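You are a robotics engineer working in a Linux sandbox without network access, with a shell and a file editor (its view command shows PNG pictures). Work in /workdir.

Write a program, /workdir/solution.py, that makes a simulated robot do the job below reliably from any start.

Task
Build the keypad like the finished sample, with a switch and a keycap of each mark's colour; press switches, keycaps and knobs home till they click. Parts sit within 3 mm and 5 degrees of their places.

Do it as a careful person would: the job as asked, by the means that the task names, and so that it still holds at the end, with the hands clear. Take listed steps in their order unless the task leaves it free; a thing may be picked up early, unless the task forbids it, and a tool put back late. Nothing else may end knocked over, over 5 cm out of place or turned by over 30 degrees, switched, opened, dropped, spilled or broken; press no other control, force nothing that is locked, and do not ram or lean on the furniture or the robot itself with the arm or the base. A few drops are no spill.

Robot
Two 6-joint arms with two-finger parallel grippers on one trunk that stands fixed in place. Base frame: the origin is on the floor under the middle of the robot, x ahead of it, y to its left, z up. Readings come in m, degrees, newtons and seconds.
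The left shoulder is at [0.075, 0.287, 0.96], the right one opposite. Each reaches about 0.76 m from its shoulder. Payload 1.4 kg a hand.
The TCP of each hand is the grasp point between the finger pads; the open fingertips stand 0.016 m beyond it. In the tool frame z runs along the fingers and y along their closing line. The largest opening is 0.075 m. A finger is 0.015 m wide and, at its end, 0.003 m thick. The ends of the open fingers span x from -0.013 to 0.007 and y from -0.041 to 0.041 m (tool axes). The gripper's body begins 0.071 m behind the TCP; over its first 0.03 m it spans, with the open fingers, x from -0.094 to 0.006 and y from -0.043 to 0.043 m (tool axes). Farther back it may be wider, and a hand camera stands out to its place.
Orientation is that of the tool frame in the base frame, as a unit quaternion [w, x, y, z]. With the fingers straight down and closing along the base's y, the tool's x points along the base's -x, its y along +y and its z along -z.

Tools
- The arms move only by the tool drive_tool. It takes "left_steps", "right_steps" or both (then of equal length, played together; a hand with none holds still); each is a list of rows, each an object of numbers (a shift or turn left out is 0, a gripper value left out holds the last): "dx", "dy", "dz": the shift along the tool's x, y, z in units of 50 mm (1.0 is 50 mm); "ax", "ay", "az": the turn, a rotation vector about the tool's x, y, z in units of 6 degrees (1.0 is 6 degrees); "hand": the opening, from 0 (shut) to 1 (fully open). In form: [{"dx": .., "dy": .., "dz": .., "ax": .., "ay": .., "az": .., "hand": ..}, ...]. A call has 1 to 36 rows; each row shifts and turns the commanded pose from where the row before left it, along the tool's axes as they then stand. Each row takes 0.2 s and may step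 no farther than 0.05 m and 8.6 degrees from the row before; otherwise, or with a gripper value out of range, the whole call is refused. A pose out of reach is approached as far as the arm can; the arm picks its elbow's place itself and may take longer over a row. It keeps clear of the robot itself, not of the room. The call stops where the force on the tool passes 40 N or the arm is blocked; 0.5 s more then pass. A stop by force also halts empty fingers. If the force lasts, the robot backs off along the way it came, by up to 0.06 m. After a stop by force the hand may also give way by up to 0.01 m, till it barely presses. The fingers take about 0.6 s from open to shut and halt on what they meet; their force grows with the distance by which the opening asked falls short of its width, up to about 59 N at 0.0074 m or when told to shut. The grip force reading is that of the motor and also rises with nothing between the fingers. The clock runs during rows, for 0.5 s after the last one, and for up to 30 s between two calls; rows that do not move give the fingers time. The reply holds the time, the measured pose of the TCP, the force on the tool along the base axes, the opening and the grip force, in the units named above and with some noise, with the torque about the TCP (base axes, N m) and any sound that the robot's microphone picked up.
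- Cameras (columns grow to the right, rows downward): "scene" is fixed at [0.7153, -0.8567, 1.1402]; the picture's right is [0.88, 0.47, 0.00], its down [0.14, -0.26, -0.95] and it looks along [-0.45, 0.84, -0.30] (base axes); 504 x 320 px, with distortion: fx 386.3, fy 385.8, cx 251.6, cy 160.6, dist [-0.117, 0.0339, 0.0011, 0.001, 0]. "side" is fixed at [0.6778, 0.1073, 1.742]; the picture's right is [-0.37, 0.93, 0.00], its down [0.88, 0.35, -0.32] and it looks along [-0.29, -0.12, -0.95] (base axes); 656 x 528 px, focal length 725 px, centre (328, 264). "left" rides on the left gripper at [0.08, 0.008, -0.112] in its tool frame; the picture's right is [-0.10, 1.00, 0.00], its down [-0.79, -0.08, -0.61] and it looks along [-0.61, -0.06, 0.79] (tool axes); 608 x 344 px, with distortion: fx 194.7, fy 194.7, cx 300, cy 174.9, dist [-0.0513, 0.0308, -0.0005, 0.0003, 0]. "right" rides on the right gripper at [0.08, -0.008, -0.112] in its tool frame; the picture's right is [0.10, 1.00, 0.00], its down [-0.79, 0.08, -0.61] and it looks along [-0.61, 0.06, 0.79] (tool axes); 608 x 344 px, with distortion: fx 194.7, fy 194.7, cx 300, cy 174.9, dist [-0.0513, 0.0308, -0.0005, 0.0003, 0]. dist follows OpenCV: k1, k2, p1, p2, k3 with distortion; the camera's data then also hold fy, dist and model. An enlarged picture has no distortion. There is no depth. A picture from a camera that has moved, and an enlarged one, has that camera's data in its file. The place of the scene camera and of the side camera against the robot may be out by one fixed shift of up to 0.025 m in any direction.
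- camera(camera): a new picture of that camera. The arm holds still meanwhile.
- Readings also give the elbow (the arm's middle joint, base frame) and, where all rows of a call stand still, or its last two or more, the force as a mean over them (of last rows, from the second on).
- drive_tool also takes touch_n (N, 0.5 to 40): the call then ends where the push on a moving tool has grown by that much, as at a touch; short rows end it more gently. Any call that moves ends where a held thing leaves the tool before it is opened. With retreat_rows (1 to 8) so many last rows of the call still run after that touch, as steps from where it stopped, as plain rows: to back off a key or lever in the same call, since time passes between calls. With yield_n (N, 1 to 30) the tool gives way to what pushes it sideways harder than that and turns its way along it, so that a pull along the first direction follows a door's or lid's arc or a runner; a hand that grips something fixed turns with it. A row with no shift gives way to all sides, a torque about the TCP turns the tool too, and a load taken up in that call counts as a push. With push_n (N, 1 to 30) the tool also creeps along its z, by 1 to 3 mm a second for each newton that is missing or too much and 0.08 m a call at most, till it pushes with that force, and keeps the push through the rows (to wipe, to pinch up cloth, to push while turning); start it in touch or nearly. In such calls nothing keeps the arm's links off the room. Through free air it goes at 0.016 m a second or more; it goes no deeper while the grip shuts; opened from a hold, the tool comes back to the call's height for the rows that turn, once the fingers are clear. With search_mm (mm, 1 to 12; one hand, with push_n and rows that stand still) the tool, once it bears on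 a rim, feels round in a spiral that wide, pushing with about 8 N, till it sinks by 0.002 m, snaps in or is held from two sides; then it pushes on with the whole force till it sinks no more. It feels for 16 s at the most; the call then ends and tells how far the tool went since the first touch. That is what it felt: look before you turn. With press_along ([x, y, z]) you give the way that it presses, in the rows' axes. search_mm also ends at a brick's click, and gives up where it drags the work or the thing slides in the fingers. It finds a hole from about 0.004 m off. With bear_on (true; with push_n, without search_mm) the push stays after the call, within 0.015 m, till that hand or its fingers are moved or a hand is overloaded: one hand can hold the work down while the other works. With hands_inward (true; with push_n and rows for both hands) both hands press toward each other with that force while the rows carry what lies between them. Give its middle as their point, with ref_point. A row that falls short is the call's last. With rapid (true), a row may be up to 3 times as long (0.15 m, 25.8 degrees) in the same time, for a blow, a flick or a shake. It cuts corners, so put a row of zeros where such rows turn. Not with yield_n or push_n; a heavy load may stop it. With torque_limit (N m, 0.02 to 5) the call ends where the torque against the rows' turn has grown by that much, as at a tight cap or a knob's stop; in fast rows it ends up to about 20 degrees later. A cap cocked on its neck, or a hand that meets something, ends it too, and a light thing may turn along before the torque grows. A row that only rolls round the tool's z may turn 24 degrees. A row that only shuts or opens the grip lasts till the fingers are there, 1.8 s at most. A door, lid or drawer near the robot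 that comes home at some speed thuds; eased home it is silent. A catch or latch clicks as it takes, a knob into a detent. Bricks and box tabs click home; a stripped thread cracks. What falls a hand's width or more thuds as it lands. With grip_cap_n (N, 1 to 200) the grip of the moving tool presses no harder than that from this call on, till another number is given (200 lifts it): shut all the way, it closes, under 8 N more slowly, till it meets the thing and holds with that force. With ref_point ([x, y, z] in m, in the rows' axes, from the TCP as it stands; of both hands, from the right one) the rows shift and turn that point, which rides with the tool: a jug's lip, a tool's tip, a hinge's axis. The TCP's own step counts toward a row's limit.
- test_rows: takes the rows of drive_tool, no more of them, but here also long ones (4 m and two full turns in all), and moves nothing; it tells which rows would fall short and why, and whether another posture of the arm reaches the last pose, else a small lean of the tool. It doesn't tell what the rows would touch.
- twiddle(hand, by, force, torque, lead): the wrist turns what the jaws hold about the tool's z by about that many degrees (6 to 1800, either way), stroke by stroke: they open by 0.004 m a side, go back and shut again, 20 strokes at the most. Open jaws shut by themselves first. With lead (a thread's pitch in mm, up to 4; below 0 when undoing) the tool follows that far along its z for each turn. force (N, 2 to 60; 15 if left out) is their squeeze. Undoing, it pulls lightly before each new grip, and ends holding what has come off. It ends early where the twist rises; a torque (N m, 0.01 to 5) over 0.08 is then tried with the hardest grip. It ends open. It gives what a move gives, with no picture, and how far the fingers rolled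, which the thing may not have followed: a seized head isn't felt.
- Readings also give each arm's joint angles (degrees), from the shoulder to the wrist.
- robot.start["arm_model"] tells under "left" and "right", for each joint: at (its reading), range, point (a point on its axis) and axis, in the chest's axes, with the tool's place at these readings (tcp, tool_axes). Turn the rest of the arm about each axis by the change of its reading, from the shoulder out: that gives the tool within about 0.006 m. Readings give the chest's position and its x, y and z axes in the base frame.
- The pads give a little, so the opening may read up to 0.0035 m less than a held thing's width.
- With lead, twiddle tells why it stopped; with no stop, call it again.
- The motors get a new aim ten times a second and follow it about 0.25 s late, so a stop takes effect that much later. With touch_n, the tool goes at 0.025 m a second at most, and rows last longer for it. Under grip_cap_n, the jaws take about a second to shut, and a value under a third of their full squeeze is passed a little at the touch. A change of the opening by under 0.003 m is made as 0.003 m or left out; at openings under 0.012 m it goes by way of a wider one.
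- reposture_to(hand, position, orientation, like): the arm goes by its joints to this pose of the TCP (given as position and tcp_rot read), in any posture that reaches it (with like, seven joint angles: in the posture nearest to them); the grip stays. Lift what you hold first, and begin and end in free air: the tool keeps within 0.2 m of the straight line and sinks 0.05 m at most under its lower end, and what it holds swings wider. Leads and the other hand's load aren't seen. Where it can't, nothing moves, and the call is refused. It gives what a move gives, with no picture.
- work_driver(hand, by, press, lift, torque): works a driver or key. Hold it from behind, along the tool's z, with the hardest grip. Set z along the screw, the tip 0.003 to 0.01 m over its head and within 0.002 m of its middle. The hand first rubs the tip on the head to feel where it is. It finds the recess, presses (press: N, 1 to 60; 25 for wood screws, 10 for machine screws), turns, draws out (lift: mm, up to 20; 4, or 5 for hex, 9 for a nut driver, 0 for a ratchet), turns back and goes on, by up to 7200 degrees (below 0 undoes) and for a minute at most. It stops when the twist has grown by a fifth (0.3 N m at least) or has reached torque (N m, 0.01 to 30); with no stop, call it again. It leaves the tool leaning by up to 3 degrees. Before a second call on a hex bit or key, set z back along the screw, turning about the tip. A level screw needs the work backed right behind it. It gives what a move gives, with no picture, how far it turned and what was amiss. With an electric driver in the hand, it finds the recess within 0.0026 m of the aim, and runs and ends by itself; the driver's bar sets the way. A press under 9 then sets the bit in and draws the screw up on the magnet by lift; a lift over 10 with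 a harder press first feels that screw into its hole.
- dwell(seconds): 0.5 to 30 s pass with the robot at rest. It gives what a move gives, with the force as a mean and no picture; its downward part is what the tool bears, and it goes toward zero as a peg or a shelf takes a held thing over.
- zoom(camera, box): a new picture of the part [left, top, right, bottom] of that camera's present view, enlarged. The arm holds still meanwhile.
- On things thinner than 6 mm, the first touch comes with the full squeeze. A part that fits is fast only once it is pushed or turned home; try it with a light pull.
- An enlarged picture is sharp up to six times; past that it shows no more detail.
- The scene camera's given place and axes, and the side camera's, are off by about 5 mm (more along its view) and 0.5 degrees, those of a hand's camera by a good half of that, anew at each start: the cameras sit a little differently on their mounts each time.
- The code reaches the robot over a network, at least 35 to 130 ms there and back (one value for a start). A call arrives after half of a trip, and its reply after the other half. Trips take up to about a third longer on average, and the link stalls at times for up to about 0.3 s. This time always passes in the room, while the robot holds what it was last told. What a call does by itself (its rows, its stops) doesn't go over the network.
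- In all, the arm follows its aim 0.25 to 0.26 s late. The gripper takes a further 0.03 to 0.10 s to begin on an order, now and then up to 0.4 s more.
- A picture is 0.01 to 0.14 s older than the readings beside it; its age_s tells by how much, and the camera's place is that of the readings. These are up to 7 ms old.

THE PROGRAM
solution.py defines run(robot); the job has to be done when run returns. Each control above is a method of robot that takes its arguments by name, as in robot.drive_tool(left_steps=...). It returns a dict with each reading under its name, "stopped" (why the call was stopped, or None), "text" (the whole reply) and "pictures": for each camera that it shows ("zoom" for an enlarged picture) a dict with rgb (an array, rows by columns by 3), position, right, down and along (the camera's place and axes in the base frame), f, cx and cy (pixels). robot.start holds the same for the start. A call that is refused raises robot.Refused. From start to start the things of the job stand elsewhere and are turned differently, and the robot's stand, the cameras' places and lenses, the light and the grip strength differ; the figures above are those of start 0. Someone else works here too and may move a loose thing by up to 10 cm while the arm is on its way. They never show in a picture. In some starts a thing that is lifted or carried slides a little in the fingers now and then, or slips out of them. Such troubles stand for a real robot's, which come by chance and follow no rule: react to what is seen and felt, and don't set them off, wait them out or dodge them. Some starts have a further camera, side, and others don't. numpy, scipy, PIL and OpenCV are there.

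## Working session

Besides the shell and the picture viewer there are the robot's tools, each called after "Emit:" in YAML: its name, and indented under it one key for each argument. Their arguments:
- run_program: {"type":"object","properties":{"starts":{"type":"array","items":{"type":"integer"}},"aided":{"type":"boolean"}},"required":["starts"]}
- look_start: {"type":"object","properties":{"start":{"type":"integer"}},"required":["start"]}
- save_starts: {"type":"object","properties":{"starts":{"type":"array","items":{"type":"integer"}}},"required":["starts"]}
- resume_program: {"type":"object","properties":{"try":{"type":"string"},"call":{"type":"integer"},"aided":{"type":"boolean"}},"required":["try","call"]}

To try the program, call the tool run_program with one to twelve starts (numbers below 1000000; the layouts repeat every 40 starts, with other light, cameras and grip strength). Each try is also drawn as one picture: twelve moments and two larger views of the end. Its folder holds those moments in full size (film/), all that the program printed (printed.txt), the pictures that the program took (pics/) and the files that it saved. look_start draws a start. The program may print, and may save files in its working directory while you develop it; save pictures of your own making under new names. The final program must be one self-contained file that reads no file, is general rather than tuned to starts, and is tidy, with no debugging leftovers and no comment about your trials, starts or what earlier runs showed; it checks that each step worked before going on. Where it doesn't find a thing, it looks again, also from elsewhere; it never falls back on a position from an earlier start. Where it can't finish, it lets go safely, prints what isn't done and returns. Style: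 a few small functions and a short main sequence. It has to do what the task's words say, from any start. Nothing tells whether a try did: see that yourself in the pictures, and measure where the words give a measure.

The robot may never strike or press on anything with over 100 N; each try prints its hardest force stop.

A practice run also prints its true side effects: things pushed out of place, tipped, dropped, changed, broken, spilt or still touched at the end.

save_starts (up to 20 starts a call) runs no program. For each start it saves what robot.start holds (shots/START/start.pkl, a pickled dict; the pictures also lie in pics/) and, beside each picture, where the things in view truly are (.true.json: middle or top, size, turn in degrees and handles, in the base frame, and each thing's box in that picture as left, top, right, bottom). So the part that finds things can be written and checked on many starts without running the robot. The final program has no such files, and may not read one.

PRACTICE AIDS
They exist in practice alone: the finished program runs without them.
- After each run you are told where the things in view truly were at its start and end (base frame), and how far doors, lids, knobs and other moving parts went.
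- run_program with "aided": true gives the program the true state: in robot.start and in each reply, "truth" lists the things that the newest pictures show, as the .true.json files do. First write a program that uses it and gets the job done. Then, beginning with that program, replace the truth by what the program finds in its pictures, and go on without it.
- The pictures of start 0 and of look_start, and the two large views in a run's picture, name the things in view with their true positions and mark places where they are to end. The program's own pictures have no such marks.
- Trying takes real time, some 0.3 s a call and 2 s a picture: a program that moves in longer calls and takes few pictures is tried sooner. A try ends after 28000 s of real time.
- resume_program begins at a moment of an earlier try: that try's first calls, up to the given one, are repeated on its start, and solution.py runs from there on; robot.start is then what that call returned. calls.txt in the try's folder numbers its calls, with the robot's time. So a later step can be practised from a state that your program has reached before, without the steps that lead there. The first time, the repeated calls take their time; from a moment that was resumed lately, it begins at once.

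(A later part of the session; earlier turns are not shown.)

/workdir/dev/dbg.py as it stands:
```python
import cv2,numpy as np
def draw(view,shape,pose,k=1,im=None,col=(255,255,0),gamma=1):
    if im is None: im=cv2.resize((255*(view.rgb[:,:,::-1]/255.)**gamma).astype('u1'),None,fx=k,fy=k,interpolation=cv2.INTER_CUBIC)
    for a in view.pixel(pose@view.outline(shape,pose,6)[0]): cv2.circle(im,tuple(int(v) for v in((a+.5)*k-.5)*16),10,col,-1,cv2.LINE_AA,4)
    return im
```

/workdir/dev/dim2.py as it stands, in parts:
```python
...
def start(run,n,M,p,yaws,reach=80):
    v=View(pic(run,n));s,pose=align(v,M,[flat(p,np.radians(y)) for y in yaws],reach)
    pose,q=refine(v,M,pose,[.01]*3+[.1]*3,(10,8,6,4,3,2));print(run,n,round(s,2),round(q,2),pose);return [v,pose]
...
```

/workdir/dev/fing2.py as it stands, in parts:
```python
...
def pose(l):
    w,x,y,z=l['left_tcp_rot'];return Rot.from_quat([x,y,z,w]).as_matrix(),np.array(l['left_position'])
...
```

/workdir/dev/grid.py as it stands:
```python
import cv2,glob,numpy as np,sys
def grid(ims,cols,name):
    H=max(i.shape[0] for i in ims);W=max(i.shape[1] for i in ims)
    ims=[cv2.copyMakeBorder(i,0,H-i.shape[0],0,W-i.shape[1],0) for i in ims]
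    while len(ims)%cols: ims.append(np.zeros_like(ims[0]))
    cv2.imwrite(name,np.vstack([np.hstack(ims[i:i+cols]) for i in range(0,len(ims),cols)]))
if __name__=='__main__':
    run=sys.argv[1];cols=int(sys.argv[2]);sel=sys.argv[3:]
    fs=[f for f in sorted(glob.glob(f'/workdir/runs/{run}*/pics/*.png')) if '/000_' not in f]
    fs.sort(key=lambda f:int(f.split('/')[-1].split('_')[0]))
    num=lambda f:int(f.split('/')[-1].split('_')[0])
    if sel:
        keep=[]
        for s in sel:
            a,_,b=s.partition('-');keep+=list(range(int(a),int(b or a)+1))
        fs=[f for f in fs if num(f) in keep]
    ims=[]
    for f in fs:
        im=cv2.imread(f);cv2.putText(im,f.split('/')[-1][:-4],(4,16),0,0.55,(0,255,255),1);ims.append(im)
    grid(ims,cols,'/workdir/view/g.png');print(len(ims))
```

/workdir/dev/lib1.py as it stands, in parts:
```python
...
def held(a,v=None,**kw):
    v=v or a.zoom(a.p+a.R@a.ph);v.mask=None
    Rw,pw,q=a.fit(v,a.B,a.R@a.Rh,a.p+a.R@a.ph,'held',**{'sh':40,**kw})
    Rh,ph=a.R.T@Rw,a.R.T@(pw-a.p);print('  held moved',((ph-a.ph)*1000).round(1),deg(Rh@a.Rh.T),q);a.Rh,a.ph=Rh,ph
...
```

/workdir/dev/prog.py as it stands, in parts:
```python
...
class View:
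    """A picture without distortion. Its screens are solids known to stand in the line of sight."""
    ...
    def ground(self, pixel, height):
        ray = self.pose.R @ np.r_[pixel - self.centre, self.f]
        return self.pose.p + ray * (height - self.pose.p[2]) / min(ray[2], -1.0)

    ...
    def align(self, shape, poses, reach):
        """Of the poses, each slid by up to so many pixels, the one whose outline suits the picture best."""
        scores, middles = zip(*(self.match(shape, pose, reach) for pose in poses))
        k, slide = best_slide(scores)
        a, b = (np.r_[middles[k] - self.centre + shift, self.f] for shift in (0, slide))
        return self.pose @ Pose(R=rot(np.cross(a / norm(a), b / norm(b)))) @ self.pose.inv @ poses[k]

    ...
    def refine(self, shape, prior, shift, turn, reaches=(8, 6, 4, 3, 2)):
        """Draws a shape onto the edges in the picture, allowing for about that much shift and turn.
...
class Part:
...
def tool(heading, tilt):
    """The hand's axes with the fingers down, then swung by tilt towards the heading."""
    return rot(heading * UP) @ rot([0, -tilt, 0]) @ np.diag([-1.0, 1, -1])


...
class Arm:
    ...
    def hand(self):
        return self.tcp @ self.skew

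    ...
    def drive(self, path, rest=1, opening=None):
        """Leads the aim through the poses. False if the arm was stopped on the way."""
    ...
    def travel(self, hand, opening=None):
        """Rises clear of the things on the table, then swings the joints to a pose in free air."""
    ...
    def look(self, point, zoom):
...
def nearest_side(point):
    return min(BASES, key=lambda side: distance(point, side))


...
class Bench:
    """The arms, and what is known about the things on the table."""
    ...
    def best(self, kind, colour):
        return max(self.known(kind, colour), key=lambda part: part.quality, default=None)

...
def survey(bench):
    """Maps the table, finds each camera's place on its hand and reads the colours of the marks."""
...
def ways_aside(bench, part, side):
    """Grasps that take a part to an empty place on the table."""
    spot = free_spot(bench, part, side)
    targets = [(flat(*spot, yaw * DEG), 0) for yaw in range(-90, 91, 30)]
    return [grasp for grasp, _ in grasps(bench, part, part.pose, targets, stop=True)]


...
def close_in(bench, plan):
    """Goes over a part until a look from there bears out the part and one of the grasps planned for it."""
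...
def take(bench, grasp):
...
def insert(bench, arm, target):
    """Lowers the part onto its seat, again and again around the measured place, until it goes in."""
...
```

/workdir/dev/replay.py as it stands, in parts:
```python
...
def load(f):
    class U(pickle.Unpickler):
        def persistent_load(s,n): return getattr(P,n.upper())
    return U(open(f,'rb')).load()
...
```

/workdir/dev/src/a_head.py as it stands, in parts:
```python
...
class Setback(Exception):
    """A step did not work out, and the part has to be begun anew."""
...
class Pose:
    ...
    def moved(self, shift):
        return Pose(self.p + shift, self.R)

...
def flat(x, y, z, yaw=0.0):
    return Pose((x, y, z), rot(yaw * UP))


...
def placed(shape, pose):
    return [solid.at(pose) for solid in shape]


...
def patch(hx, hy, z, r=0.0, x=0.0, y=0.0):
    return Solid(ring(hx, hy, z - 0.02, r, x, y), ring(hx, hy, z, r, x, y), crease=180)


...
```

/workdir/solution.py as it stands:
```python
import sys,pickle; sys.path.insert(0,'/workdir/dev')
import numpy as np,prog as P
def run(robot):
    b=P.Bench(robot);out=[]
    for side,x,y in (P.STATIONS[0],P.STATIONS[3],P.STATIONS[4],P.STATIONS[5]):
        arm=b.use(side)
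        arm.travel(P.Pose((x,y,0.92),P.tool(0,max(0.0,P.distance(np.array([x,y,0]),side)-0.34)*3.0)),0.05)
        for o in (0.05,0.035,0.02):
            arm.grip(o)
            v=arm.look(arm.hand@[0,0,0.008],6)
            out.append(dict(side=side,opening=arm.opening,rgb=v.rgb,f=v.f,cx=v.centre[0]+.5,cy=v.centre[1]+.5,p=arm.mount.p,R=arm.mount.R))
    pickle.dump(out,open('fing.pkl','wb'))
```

View /workdir/view/g.png

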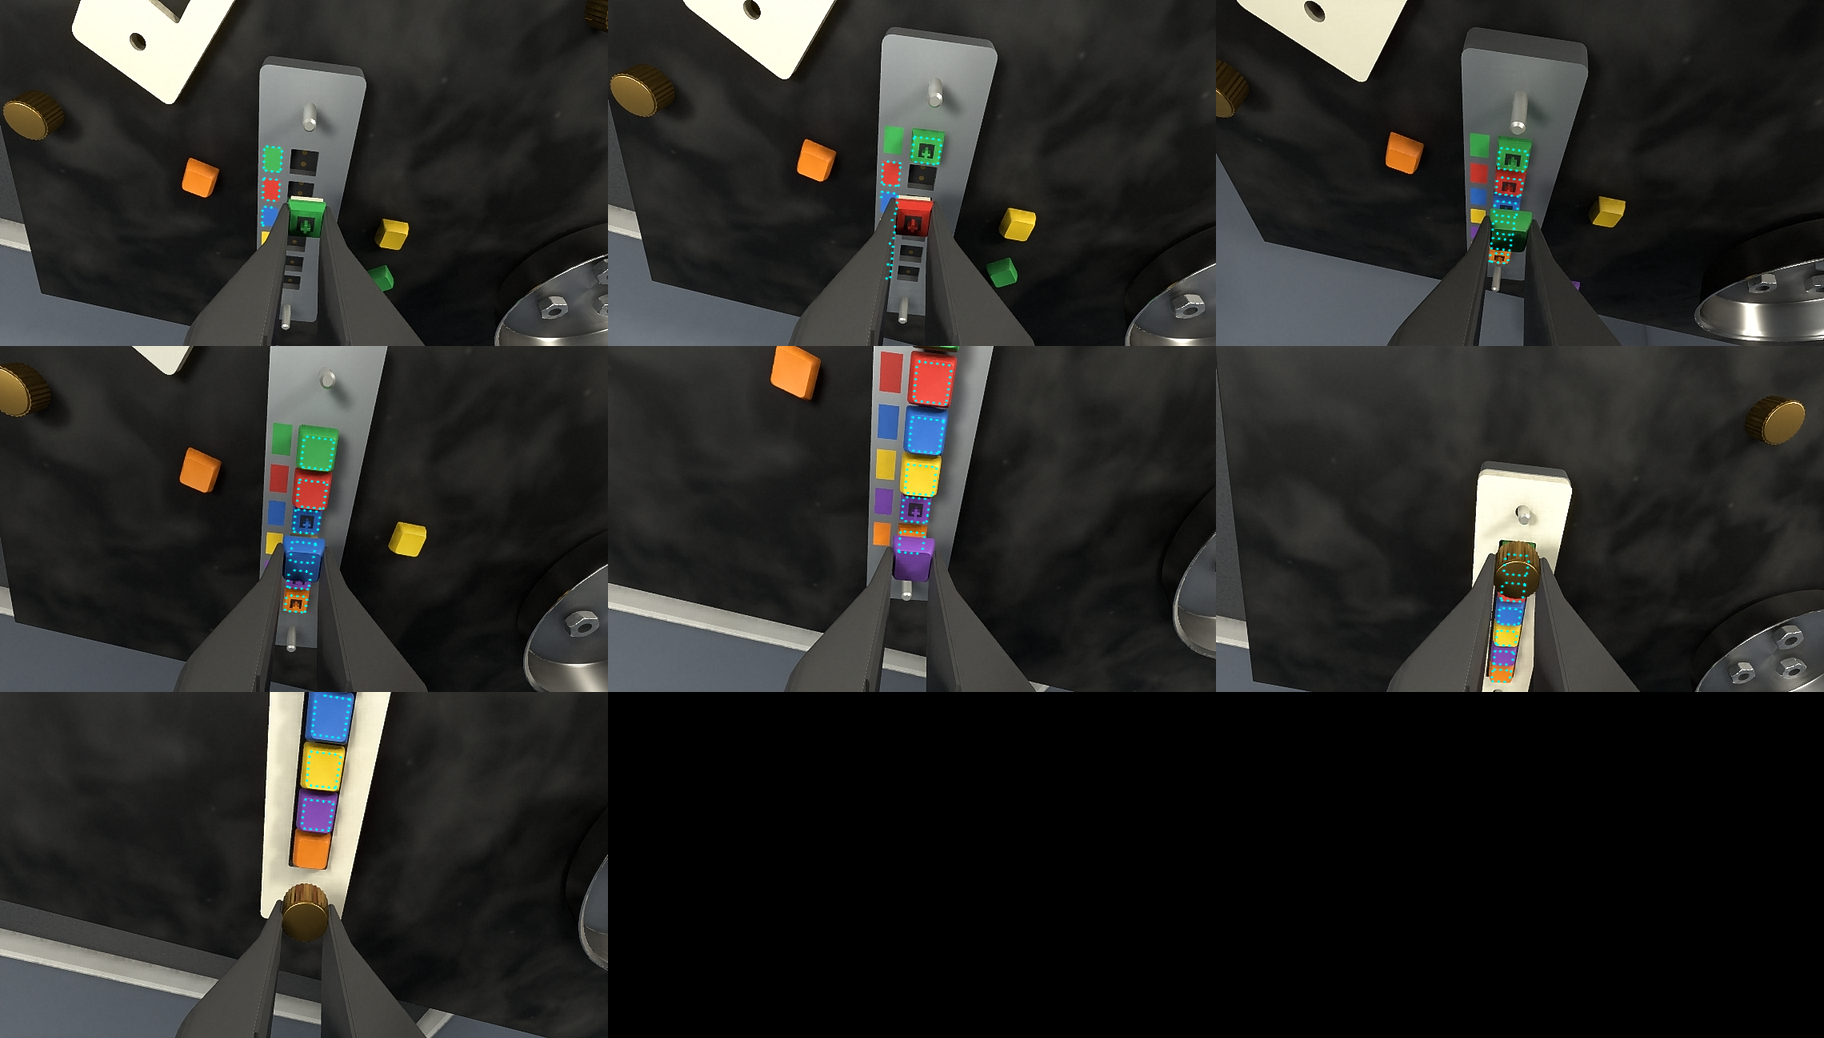

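```bash
cd /workdir; cp dev/prog.py solution.py; cp dev/prog.py dev/prog_033.py
```

```text
(no output)
```

Emit:
run_program:
  starts: [3009,3015,3016,3018]

```text
start 3009: the program ran to its end; ended at 866 s after 516 calls; force stops 0; side effects: none; picture: runs/033_start3009/film.png
truly, at the start (base frame, m): keypad case middle [0.508, 0.051, 0.768], turned -105.0 degrees; keypad bezel middle [0.362, 0.089, 0.754], turned -87.0 degrees; green key switch middle [0.415, 0.145, 0.758], turned 94.0 degrees; green keycap middle [0.572, -0.13, 0.755], turned -20.0 degrees; red key switch middle [0.329, 0.385, 0.758], turned -152.0 degrees; red keycap middle [0.422, 0.008, 0.755], turned 120.0 degrees; blue key switch middle [0.357, 0.505, 0.758], turned 174.0 degrees; blue keycap middle [0.404, 0.26, 0.755], turned -92.0 degrees; yellow key switch middle [0.297, -0.036, 0.758], turned -150.0 degrees; yellow keycap middle [0.333, 0.276, 0.755], turned 35.0 degrees; purple key switch middle [0.369, 0.335, 0.758], turned -16.0 degrees; purple keycap middle [0.317, 0.228, 0.755], turned 150.0 degrees; orange key switch middle [0.428, 0.089, 0.758], turned -133.0 degrees; orange keycap middle [0.416, -0.081, 0.755], turned -163.0 degrees; brass knob middle [0.3, 0.183, 0.758], turned -36.0 degrees; brass knob middle [0.306, 0.052, 0.758], turned 159.0 degrees
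truly, at the end (base frame, m): keypad case middle [0.472, 0.157, 0.768], turned -90.0 degrees; keypad bezel middle [0.472, 0.157, 0.77], turned -90.0 degrees; green key switch middle [0.473, 0.205, 0.769], turned 1.0 degrees; green keycap middle [0.473, 0.205, 0.777], turned -90.0 degrees; red key switch middle [0.472, 0.186, 0.769], turned 88.0 degrees; red keycap middle [0.472, 0.186, 0.777], turned 90.0 degrees; blue key switch middle [0.472, 0.167, 0.769], turned 89.0 degrees; blue keycap middle [0.472, 0.167, 0.777], turned -90.0 degrees; yellow key switch middle [0.472, 0.148, 0.769], turned -180.0 degrees; yellow keycap middle [0.472, 0.148, 0.777], turned 0.0 degrees; purple key switch middle [0.472, 0.129, 0.769], turned -91.0 degrees; purple keycap middle [0.472, 0.129, 0.777], turned 180.0 degrees; orange key switch middle [0.472, 0.11, 0.769], turned -91.0 degrees; orange keycap middle [0.472, 0.11, 0.777], turned 180.0 degrees; brass knob middle [0.473, 0.233, 0.782], turned -38.0 degrees; brass knob middle [0.472, 0.081, 0.782], turned 159.0 degrees

start 3015: the program ran to its end; ended at 1322 s after 715 calls; force stops 0; side effects: none; picture: runs/033_start3015/film.png
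truly, at the start (base frame, m): keypad case middle [0.57, -0.08, 0.768], turned -90.0 degrees; keypad bezel middle [0.508, -0.056, 0.754], turned -91.0 degrees; green key switch middle [0.424, -0.001, 0.758], turned 107.0 degrees; green keycap middle [0.454, -0.334, 0.755], turned -138.0 degrees; red key switch middle [0.428, 0.251, 0.758], turned 18.0 degrees; red keycap middle [0.536, -0.198, 0.755], turned -87.0 degrees; blue key switch middle [0.406, 0.04, 0.758], turned -35.0 degrees; blue keycap middle [0.437, -0.071, 0.755], turned 23.0 degrees; yellow key switch middle [0.491, 0.295, 0.758], turned 3.0 degrees; yellow keycap middle [0.629, 0.009, 0.755], turned -18.0 degrees; purple key switch middle [0.458, 0.014, 0.758], turned 102.0 degrees; purple keycap middle [0.555, -0.275, 0.755], turned 110.0 degrees; orange key switch middle [0.47, 0.243, 0.758], turned -97.0 degrees; orange keycap middle [0.552, -0.33, 0.755], turned 69.0 degrees; brass knob middle [0.447, -0.189, 0.758], turned 146.0 degrees; brass knob middle [0.396, -0.231, 0.758], turned 138.0 degrees
truly, at the end (base frame, m): keypad case middle [0.45, -0.223, 0.768], turned -70.0 degrees; keypad bezel middle [0.451, -0.224, 0.77], turned 110.0 degrees; green key switch middle [0.434, -0.178, 0.769], turned -70.0 degrees; green keycap middle [0.434, -0.178, 0.777], turned -160.0 degrees; red key switch middle [0.44, -0.196, 0.769], turned -70.0 degrees; red keycap middle [0.44, -0.196, 0.777], turned 110.0 degrees; blue key switch middle [0.447, -0.214, 0.769], turned 111.0 degrees; blue keycap middle [0.447, -0.214, 0.777], turned -160.0 degrees; yellow key switch middle [0.453, -0.232, 0.769], turned 20.0 degrees; yellow keycap middle [0.453, -0.232, 0.777], turned -160.0 degrees; purple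 key switch middle [0.46, -0.25, 0.769], turned 111.0 degrees; purple keycap middle [0.46, -0.25, 0.777], turned -69.0 degrees; orange key switch middle [0.467, -0.268, 0.769], turned -70.0 degrees; orange keycap middle [0.467, -0.268, 0.777], turned 110.0 degrees; brass knob middle [0.476, -0.294, 0.782], turned 51.0 degrees; brass knob middle [0.424, -0.152, 0.782], turned -50.0 degrees
red switch: it is not where it was seen
red switch: it is not where it was seen
red keycap: it is not where it was seen
red keycap: the case is not where it was seen
orange keycap: it is not where it was seen

start 3016: the program ran to its end; ended at 1080 s after 581 calls; force stops 0; side effects: none; picture: runs/033_start3016/film.png
truly, at the start (base frame, m): keypad case middle [0.47, 0.02, 0.768], turned -90.0 degrees; keypad bezel middle [0.341, 0.047, 0.754], turned -88.0 degrees; green key switch middle [0.5, -0.103, 0.758], turned -115.0 degrees; green keycap middle [0.554, -0.17, 0.755], turned 110.0 degrees; red key switch middle [0.34, 0.252, 0.758], turned -134.0 degrees; red keycap middle [0.381, -0.227, 0.755], turned 95.0 degrees; blue key switch middle [0.361, -0.113, 0.758], turned 43.0 degrees; blue keycap middle [0.52, 0.122, 0.755], turned 69.0 degrees; yellow key switch middle [0.398, 0.288, 0.758], turned 35.0 degrees; yellow keycap middle [0.401, -0.002, 0.755], turned 121.0 degrees; purple key switch middle [0.307, 0.342, 0.758], turned 11.0 degrees; purple keycap middle [0.492, -0.203, 0.755], turned 10.0 degrees; orange key switch middle [0.526, 0.007, 0.758], turned -147.0 degrees; orange keycap middle [0.501, -0.261, 0.755], turned 174.0 degrees; brass knob middle [0.408, -0.127, 0.758], turned -146.0 degrees; brass knob middle [0.528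, -0.036, 0.758], turned -107.0 degrees
truly, at the end (base frame, m): keypad case middle [0.471, 0.019, 0.768], turned -90.0 degrees; keypad bezel middle [0.471, 0.019, 0.77], turned -90.0 degrees; green key switch middle [0.47, 0.067, 0.769], turned -91.0 degrees; green keycap middle [0.47, 0.067, 0.777], turned -89.0 degrees; red key switch middle [0.47, 0.048, 0.769], turned -180.0 degrees; red keycap middle [0.47, 0.048, 0.777], turned -89.0 degrees; blue key switch middle [0.471, 0.029, 0.769], turned 0.0 degrees; blue keycap middle [0.471, 0.029, 0.777], turned -1.0 degrees; yellow key switch middle [0.471, 0.01, 0.769], turned 2.0 degrees; yellow keycap middle [0.471, 0.01, 0.777], turned 1.0 degrees; purple key switch middle [0.471, -0.009, 0.769], turned 2.0 degrees; purple keycap middle [0.471, -0.009, 0.777], turned 90.0 degrees; orange key switch middle [0.471, -0.028, 0.769], turned -90.0 degrees; orange keycap middle [0.471, -0.028, 0.777], turned 180.0 degrees; brass knob middle [0.47, 0.095, 0.782], turned 109.0 degrees; brass knob middle [0.471, -0.057, 0.782], turned 165.0 degrees
white bezel: it is out of reach this way

start 3018: the program ran to its end; ended at 1108 s after 612 calls; force stops 0; side effects: none; picture: runs/033_start3018/film.png
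truly, at the start (base frame, m): keypad case middle [0.534, -0.113, 0.768], turned -100.0 degrees; keypad bezel middle [0.405, 0.02, 0.754], turned -90.0 degrees; green key switch middle [0.435, 0.172, 0.758], turned 113.0 degrees; green keycap middle [0.521, 0.032, 0.755], turned -3.0 degrees; red key switch middle [0.405, 0.247, 0.758], turned 74.0 degrees; red keycap middle [0.433, -0.195, 0.755], turned -151.0 degrees; blue key switch middle [0.357, 0.009, 0.758], turned -8.0 degrees; blue keycap middle [0.34, 0.161, 0.755], turned 29.0 degrees; yellow key switch middle [0.433, -0.113, 0.758], turned 160.0 degrees; yellow keycap middle [0.552, 0.097, 0.755], turned 156.0 degrees; purple key switch middle [0.371, -0.135, 0.758], turned 8.0 degrees; purple keycap middle [0.457, 0.008, 0.755], turned 33.0 degrees; orange key switch middle [0.357, 0.077, 0.758], turned -76.0 degrees; orange keycap middle [0.467, 0.049, 0.755], turned -67.0 degrees; brass knob middle [0.477, 0.1, 0.758], turned 155.0 degrees; brass knob middle [0.394, -0.276, 0.758], turned 42.0 degrees
truly, at the end (base frame, m): keypad case middle [0.488, -0.176, 0.768], turned -84.0 degrees; keypad bezel middle [0.488, -0.176, 0.77], turned 96.0 degrees; green key switch middle [0.483, -0.128, 0.769], turned 96.0 degrees; green keycap middle [0.483, -0.128, 0.777], turned -174.0 degrees; red key switch middle [0.485, -0.147, 0.769], turned 6.0 degrees; red keycap middle [0.485, -0.147, 0.777], turned -173.0 degrees; blue key switch middle [0.487, -0.166, 0.769], turned -84.0 degrees; blue keycap middle [0.487, -0.166, 0.777], turned -174.0 degrees; yellow key switch middle [0.489, -0.185, 0.769], turned 96.0 degrees; yellow keycap middle [0.489, -0.185, 0.777], turned 6.0 degrees; purple key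 switch middle [0.491, -0.204, 0.769], turned -84.0 degrees; purple keycap middle [0.491, -0.204, 0.777], turned -174.0 degrees; orange key switch middle [0.493, -0.223, 0.769], turned 95.0 degrees; orange keycap middle [0.493, -0.223, 0.777], turned -174.0 degrees; brass knob middle [0.496, -0.251, 0.782], turned 134.0 degrees; brass knob middle [0.48, -0.1, 0.782], turned 65.0 degrees
```

```bash
cd /workdir; cmp solution.py dev/prog_033.py && echo same; cp -r dev/src dev/src_033; ls runs | tail -4; cat runs/033_start3015/printed.txt; grep -h -B8 "out of reach this way" runs/030_start2017/log.txt | cut -c1-260
```

```text
same
033_start3009
033_start3015
033_start3016
033_start3018
red switch: it is not where it was seen
red switch: it is not where it was seen
red keycap: it is not where it was seen
red keycap: the case is not where it was seen
orange keycap: it is not where it was seen
  plan w48 white bezel left cost 0.0 tilt 0 from <[405.7 115.7 750.8] [  0.   -0.  -90.5]> q1.00 to <[ 0.  0. 14.] [0. 0. 0.]> 
   take v175 q0.91 tip [-20.1   0.3  19.4] lean 0.1
   take v176 q0.89 tip [-20.3   1.5   3. ] lean 0.2
  gripped 47.2 lag [-3.5  1.6 -5.3]
   see v177 W case q0.70 held q0.89 d[ 0.2 -0.1  1.9] rel <[ 5.  41.8 44. ] [-0.4 -0.6  0.3]> rim 19.4
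  SHORT left h n: row 1 (row 1: joint 4 at its end (1 is at the shoulder); short by 0.003 m and 0.0 degrees)
   see v178  case q0.83 held q0.90 d[ 0.2 -0.1  1.9] rel <[ 5.  41.5 51.2] [-0.4 -0.3 -0.1]> rim 19.4
  SHORT left h n: row 2 (row 2: joint 4 at its end (1 is at the shoulder); short by 0.013 m and 0.0 degrees)
!! white bezel: it is out of reach this way
--
   see v206  case q0.93 held q0.72 d[ 0.4 -0.1  0.1] rel <[-4.1  0.1 20.6] [0.3 0.  0.4]> rim 11.4
   see v207  case q0.93 held q0.74 d[ 0.5 -0.1  0.1] rel <[ 0.2 -0.4 17.7] [ 0.1 -0.1 -0. ]> rim 11.4
   see v208  case q0.94 held q0.75 d[ 0.5 -0.   0.1] rel <[0.4 0.2 7.8] [ 0.1 -0.3 -0.2]> rim 11.4
   press 9
  heard snap
   press 16
   see v209  case q0.84
  inspect v210 <[ 0.  -0.  -0.8] [0.1 2.8 0. ]> q0.82
END {'calls': 416, 'poke': 6, 'relay': 6, 'short': 2, 'setbacks': {'white bezel: it is out of reach this way': 1}, 'offaim': 1}
```

View /workdir/runs/033_start3015/film.png

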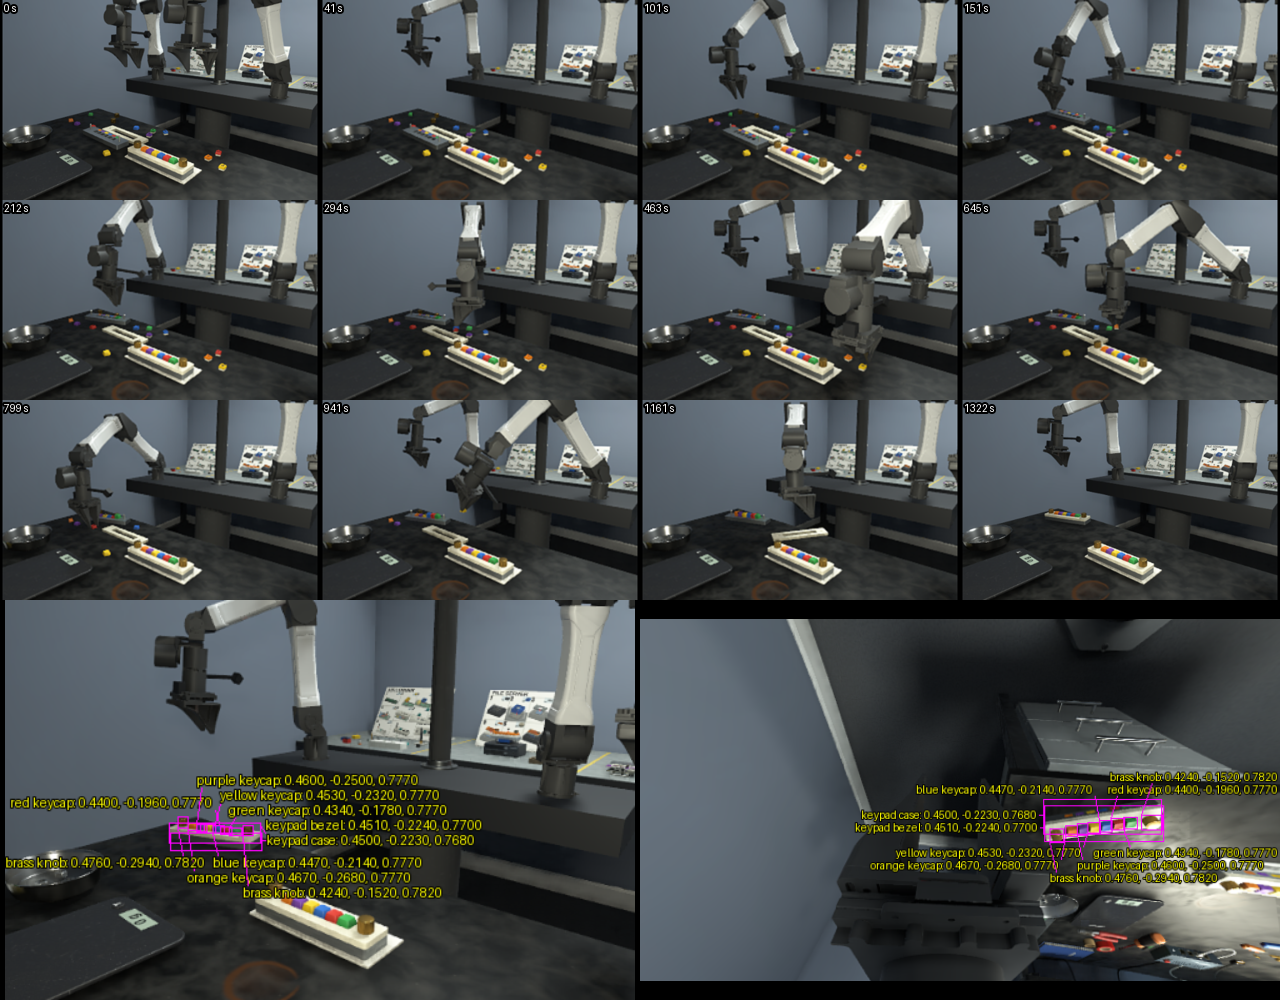

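```bash
cd /workdir/dev; cat > e19.py <<'EOF'
import sys,pickle; sys.path.insert(0,'/workdir/dev')
import numpy as np,cv2,prog as P
def pack(v): return dict(rgb=v.rgb,f=v.f,cx=v.centre[0]+.5,cy=v.centre[1]+.5,p=v.pose.p,R=v.pose.R)
def run(robot):
    b=P.Bench(robot);P.survey(b);out=[];rng=np.random.default_rng(1)
    for (kind,seat),colour in zip(P.SEATS,b.colours):
        if kind is P.BEZEL: continue
        try:
            part=b.best(kind,colour)
            if not part: continue
            side=P.nearest_side(part.pose.p)
            def plan():
                p=b.best(kind,colour)
                if not p: raise P.Setback('gone')
                return P.ways_aside(b,p,side)
            g=P.close_in(b,plan);P.take(b,g);arm=g.arm
            arm.travel(P.flat(*g.target.p[:2],P.TABLE+P.HOVER,g.target.yaw)@arm.held.inv)
            at=(arm.hand@arm.held).p*[1,1,0]+[0,0,P.TABLE]
            a=rng.uniform(0,6.28);d=np.array([np.cos(a),np.sin(a),0])
            T=P.rot(rng.normal(0,.3,3)*[1,1,0]);start=P.Pose(arm.aim.p+[0,0,.012],T@arm.aim.R)
            arm.drive([start.moved(-d*.03)]);arm.holding=None
            arm.drive([start.moved(-d*.01),start.moved(d*.01)],rest=2,opening=0.04)
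            b.loose.append(P.Part(P.KNOB,'x',P.flat(*at),1))
            arm.travel(P.Pose(at+[0,0,.075],P.tool(0,0.15)),0.04)
            out.append((kind.name,colour,at,[pack(arm.look(at,2.2)),pack(arm.look(at,4))],arm.hand.p,arm.hand.R))
            print(kind.name,colour,at.round(3))
        except P.Setback as e: print(kind.name,colour,e)
    pickle.dump(out,open('drops.pkl','wb'))
EOF
printf "import sys; sys.path.insert(0,'/workdir/dev')\nimport e19\nrun=e19.run\n" > ../solution.py
```

```text
(no output)
```

Emit:
run_program:
  starts: [3009,3016]

```text
start 3009: the program ran to its end; ended at 495 s after 306 calls; force stops 0; side effects: none; picture: runs/034_start3009/film.png
truly, at the start (base frame, m): keypad case middle [0.508, 0.051, 0.768], turned -105.0 degrees; keypad bezel middle [0.362, 0.089, 0.754], turned -87.0 degrees; green key switch middle [0.415, 0.145, 0.758], turned 94.0 degrees; green keycap middle [0.572, -0.13, 0.755], turned -20.0 degrees; red key switch middle [0.329, 0.385, 0.758], turned -152.0 degrees; red keycap middle [0.422, 0.008, 0.755], turned 120.0 degrees; blue key switch middle [0.357, 0.505, 0.758], turned 174.0 degrees; blue keycap middle [0.404, 0.26, 0.755], turned -92.0 degrees; yellow key switch middle [0.297, -0.036, 0.758], turned -150.0 degrees; yellow keycap middle [0.333, 0.276, 0.755], turned 35.0 degrees; purple key switch middle [0.369, 0.335, 0.758], turned -16.0 degrees; purple keycap middle [0.317, 0.228, 0.755], turned 150.0 degrees; orange key switch middle [0.428, 0.089, 0.758], turned -133.0 degrees; orange keycap middle [0.416, -0.081, 0.755], turned -163.0 degrees; brass knob middle [0.3, 0.183, 0.758], turned -36.0 degrees; brass knob middle [0.306, 0.052, 0.758], turned 159.0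 degrees
truly, at the end (base frame, m): keypad case middle [0.508, 0.051, 0.768], turned -105.0 degrees; keypad bezel middle [0.36, 0.089, 0.754], turned -85.0 degrees; green key switch middle [0.441, 0.149, 0.758], turned 71.0 degrees; green keycap middle [0.316, -0.067, 0.755], turned 33.0 degrees; red key switch middle [0.496, 0.228, 0.757], turned 135.0 degrees; red keycap middle [0.434, 0.028, 0.755], turned 168.0 degrees; blue key switch middle [0.392, -0.035, 0.758], turned 179.0 degrees; blue keycap middle [0.457, 0.117, 0.755], turned -170.0 degrees; yellow key switch middle [0.518, -0.126, 0.757], turned -34.0 degrees; yellow keycap middle [0.444, 0.169, 0.755], turned 171.0 degrees; purple key switch middle [0.581, 0.145, 0.758], turned 107.0 degrees; purple keycap middle [0.464, 0.248, 0.755], turned 79.0 degrees; orange key switch middle [0.452, 0.059, 0.758], turned -117.0 degrees; orange keycap middle [0.426, -0.092, 0.755], turned 86.0 degrees; brass knob middle [0.452, 0.231, 0.76], turned 46.0 degrees; brass knob middle [0.522, 0.189, 0.758], turned 74.0 degrees
switch green [0.451 0.132 0.75 ]
switch red [0.46  0.181 0.75 ]
switch blue [ 0.359 -0.061  0.75 ]
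switch yellow [ 0.479 -0.099  0.75 ]
switch purple [0.501 0.231 0.75 ]
switch orange [0.441 0.08  0.75 ]
keycap green [ 0.338 -0.061  0.75 ]
keycap red [0.421 0.041 0.75 ]
keycap blue [0.441 0.09  0.75 ]
keycap yellow [0.451 0.142 0.75 ]
keycap purple [0.45  0.191 0.75 ]
keycap orange [0.421 0.011 0.75 ]
knob brass [0.431 0.06  0.75 ]
knob brass [0.511 0.179 0.75 ]

start 3016: the program ran to its end; ended at 451 s after 265 calls; force stops 0; side effects: kp switch orange on the floor; picture: runs/034_start3016/film.png
truly, at the start (base frame, m): keypad case middle [0.47, 0.02, 0.768], turned -90.0 degrees; keypad bezel middle [0.341, 0.047, 0.754], turned -88.0 degrees; green key switch middle [0.5, -0.103, 0.758], turned -115.0 degrees; green keycap middle [0.554, -0.17, 0.755], turned 110.0 degrees; red key switch middle [0.34, 0.252, 0.758], turned -134.0 degrees; red keycap middle [0.381, -0.227, 0.755], turned 95.0 degrees; blue key switch middle [0.361, -0.113, 0.758], turned 43.0 degrees; blue keycap middle [0.52, 0.122, 0.755], turned 69.0 degrees; yellow key switch middle [0.398, 0.288, 0.758], turned 35.0 degrees; yellow keycap middle [0.401, -0.002, 0.755], turned 121.0 degrees; purple key switch middle [0.307, 0.342, 0.758], turned 11.0 degrees; purple keycap middle [0.492, -0.203, 0.755], turned 10.0 degrees; orange key switch middle [0.526, 0.007, 0.758], turned -147.0 degrees; orange keycap middle [0.501, -0.261, 0.755], turned 174.0 degrees; brass knob middle [0.408, -0.127, 0.758], turned -146.0 degrees; brass knob middle [0.528, -0.036, 0.758], turned -107.0 degrees
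truly, at the end (base frame, m): keypad case middle [0.47, 0.02, 0.768], turned -90.0 degrees; keypad bezel middle [0.341, 0.047, 0.754], turned -88.0 degrees; green key switch middle [0.466, -0.146, 0.758], turned -157.0 degrees; green keycap middle [0.359, -0.183, 0.755], turned 23.0 degrees; red key switch middle [0.428, 0.151, 0.758], turned -178.0 degrees; red keycap middle [0.461, -0.085, 0.758], turned 81.0 degrees; blue key switch middle [0.388, -0.078, 0.758], turned -62.0 degrees; blue keycap middle [0.363, 0.367, 0.758], turned -94.0 degrees; yellow key switch middle [0.414, 0.19, 0.758], turned 151.0 degrees; yellow keycap middle [0.425, 0.066, 0.755], turned 0.0 degrees; purple key switch middle [0.44, 0.201, 0.762], turned 147.0 degrees; purple keycap middle [0.556, -0.224, 0.755], turned 9.0 degrees; orange key switch middle [-0.185, 0.238, 0.008], turned -177.0 degrees; orange keycap middle [0.485, -0.122, 0.755], turned 104.0 degrees; brass knob middle [0.412, -0.137, 0.76], turned 112.0 degrees; brass knob middle [0.295, -0.04, 0.76], turned 61.0 degrees
switch green [ 0.47  -0.119  0.75 ]
switch red [0.411 0.17  0.75 ]
switch blue [ 0.36 -0.08  0.75]
switch yellow [0.358 0.192 0.75 ]
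switch purple [0.409 0.25  0.75 ]
switch orange [0.36  0.241 0.75 ]
keycap green [ 0.36  -0.131  0.75 ]
keycap red [ 0.473 -0.122  0.75 ]
keycap blue [0.407 0.3   0.75 ]
keycap yellow [0.399 0.081 0.75 ]
keycap purple it is not where it was seen
keycap orange [ 0.499 -0.13   0.75 ]
knob brass [ 0.418 -0.12   0.75 ]
knob brass [ 0.338 -0.09   0.75 ]
```

```bash
cd /workdir/dev; cat > t12.py <<'EOF'
import sys,glob,pickle,numpy as np,cv2,prog as P
from grid import grid
ims=[]
for d in sorted(glob.glob('/workdir/runs/034*')):
    for n,(kind,colour,at,vs,hp,hR) in enumerate(pickle.load(open(d+'/drops.pkl','rb'))):
        im=vs[1]['rgb'][:,:,::-1];im=(255*(im/255.)**.7).astype('u1');im=cv2.resize(im,None,fx=.6,fy=.6,interpolation=cv2.INTER_AREA)
        cv2.putText(im,f'{d[-2:]}.{n} {colour} {kind}',(4,16),0,0.55,(0,255,255),1);ims.append(im)
grid(ims,5,'/workdir/view/g.png')
EOF
python3 t12.py
```

```text
(no output)
```

View /workdir/view/g.png

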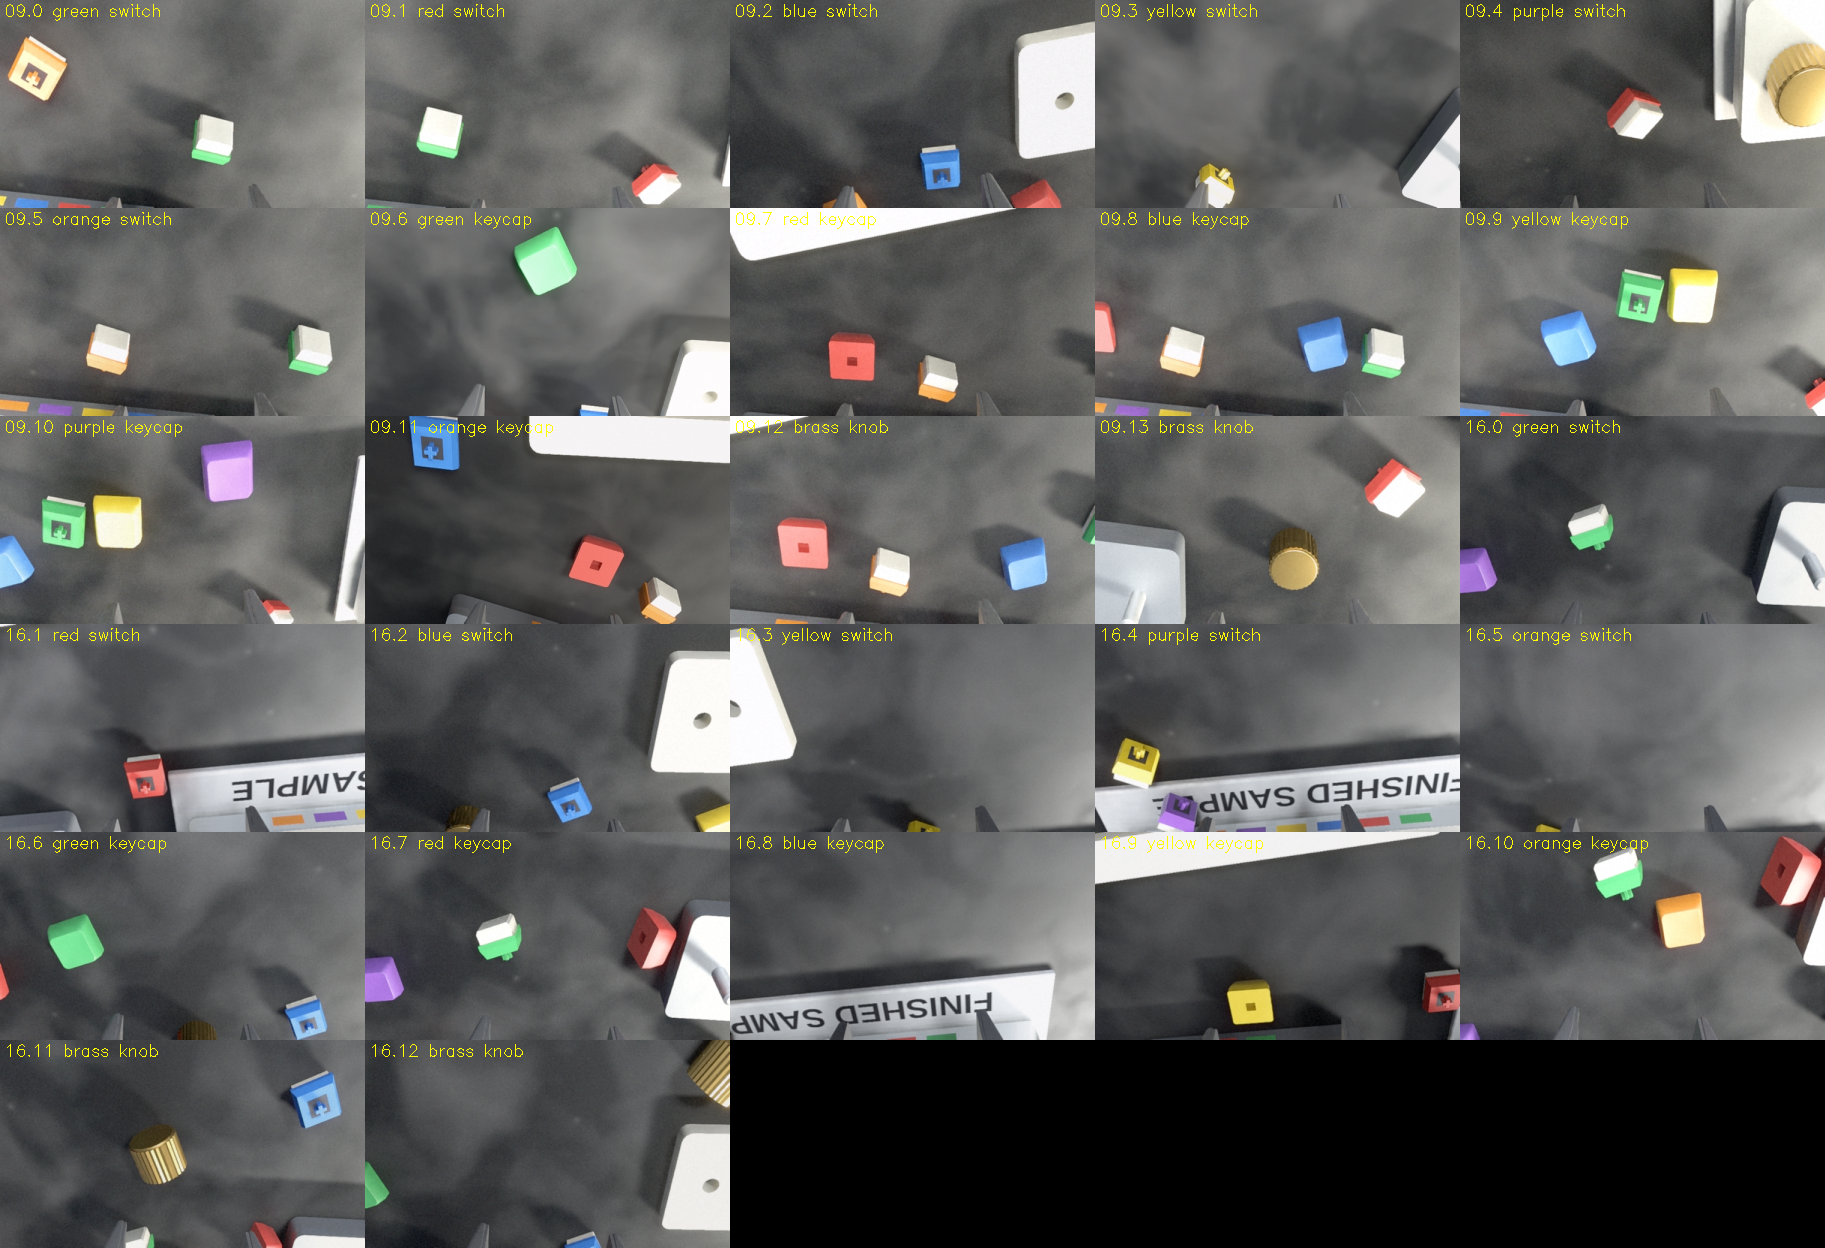

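```bash
cd /workdir/dev; cat > t13.py <<'EOF'
import sys,glob,pickle,numpy as np,cv2,prog as P
from dbg import draw
from grid import grid
from dataclasses import replace
def top(kind,lean,extra=()):
    sh=P.placed(kind.shape+list(extra),P.Pose(R=P.rot([0,lean*P.DEG,0])))
    pts=np.vstack([s.points for s in sh]);lo,hi=pts.min(0),pts.max(0)
    return P.placed(sh,P.Pose([-(lo[0]+hi[0])/2,0,-lo[2]]))
D={}
for d in sorted(glob.glob('/workdir/runs/034*')):
    for n,r in enumerate(pickle.load(open(d+'/drops.pkl','rb'))): D[f'{d[-2:]}.{n}']=r
S,C,K=P.SWITCH,P.KEYCAP,P.KNOB
cases=[('09.0',213,140,S),('09.1',290,182,S),('09.4',175,113,S),('09.5',108,140,S),('09.13',300,72,S),('16.0',130,110,S),('16.7',133,105,S),('16.4',42,137,S),('16.7',285,105,C),('16.10',330,40,C),('09.7',122,148,C),('09.12',73,127,C),('16.9',155,170,C),('16.11',158,112,K)]
ims=[]
for key,x,y,kind in cases:
    s=D[key][3][1];v=P.View(s,P.Pose(s['p'],s['R']));spot=v.ground(np.array([x,y])/.6,.757);res=[]
    for lean in ({S:(70,80,90,100,110,125,140,155),C:(80,90,100,110,180),K:(90,)}[kind]):
        sh=top(kind,lean,[P.patch(2.3,2.3,0)] if kind is C else [])
        p=v.align(sh,[P.flat(*spot[:2],.75,a*P.DEG) for a in range(0,360,8)],30)
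        p,q=v.refine(sh,p,.01,np.array([2,6,5])*P.DEG,(8,6,4,3,2))
        res.append((q,lean-np.degrees(np.arcsin(p.R[2,0])),np.degrees(np.arcsin(p.R[2,1])),sh,p))
    res.sort(key=lambda r:-r[0]);print(key,kind.name,[(round(r[0],2),int(r[1]),int(r[2])) for r in res[:4]],res[0][4].p.round(3))
    im=draw(v,res[0][3],res[0][4],k=3,gamma=.8);cx,cy=int(x*5),int(y*5);im=cv2.copyMakeBorder(im,180,180,180,180,0)[cy:cy+360,cx:cx+360];ims.append(im)
grid(ims,5,'/workdir/view/g.png')
EOF
python3 t13.py
```

```text
09.0 switch [(0.69, 106, 0), (0.61, 100, 1), (0.59, 100, 1), (0.49, 146, 2)] [0.462 0.142 0.754]
09.1 switch [(0.71, 146, 0), (0.69, 145, 0), (0.34, 91, -3), (0.33, 131, 0)] [0.493 0.224 0.754]
09.4 switch [(0.77, 145, 0), (0.75, 145, 0), (0.53, 140, 0), (0.33, 71, 0)] [0.496 0.227 0.753]
09.5 switch [(0.79, 92, 0), (0.76, 92, 0), (0.67, 114, 0), (0.57, 82, 0)] [0.447 0.048 0.755]
09.13 switch [(0.71, 146, 0), (0.7, 145, 0), (0.63, 142, 0), (0.38, 69, -1)] [0.494 0.221 0.754]
16.0 switch [(0.73, 78, -1), (0.72, 78, -1), (0.62, 68, -1), (0.43, 115, 3)] [ 0.47  -0.139  0.755]
16.7 switch [(0.66, 78, 0), (0.66, 78, 0), (0.58, 68, -1), (0.42, 116, 3)] [ 0.468 -0.141  0.754]
16.4 switch [(0.8, 78, 0), (0.8, 78, 0), (0.79, 78, 0), (0.64, 98, 0)] [0.411 0.192 0.75 ]
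16.7 keycap [(0.9, 102, -2), (0.9, 102, -2), (0.89, 101, -2), (0.46, 77, 2)] [ 0.462 -0.081  0.753]
16.10 keycap [(0.88, 102, -2), (0.88, 102, -2), (0.68, 109, 1), (0.52, 77, 2)] [ 0.461 -0.082  0.752]
09.7 keycap [(0.92, 179, 0), (0.59, 111, -1), (0.58, 98, 0), (0.47, 77, -2)] [0.43  0.015 0.755]
09.12 keycap [(0.95, 179, 1), (0.56, 105, 2), (0.55, 95, 5), (0.5, 95, 4)] [0.429 0.017 0.755]
16.9 keycap [(0.93, 180, 0), (0.67, 107, -3), (0.66, 108, -3), (0.52, 85, 4)] [0.423 0.066 0.753]
16.11 knob [(0.66, 89, 0)] [ 0.416 -0.13   0.75 ]
```

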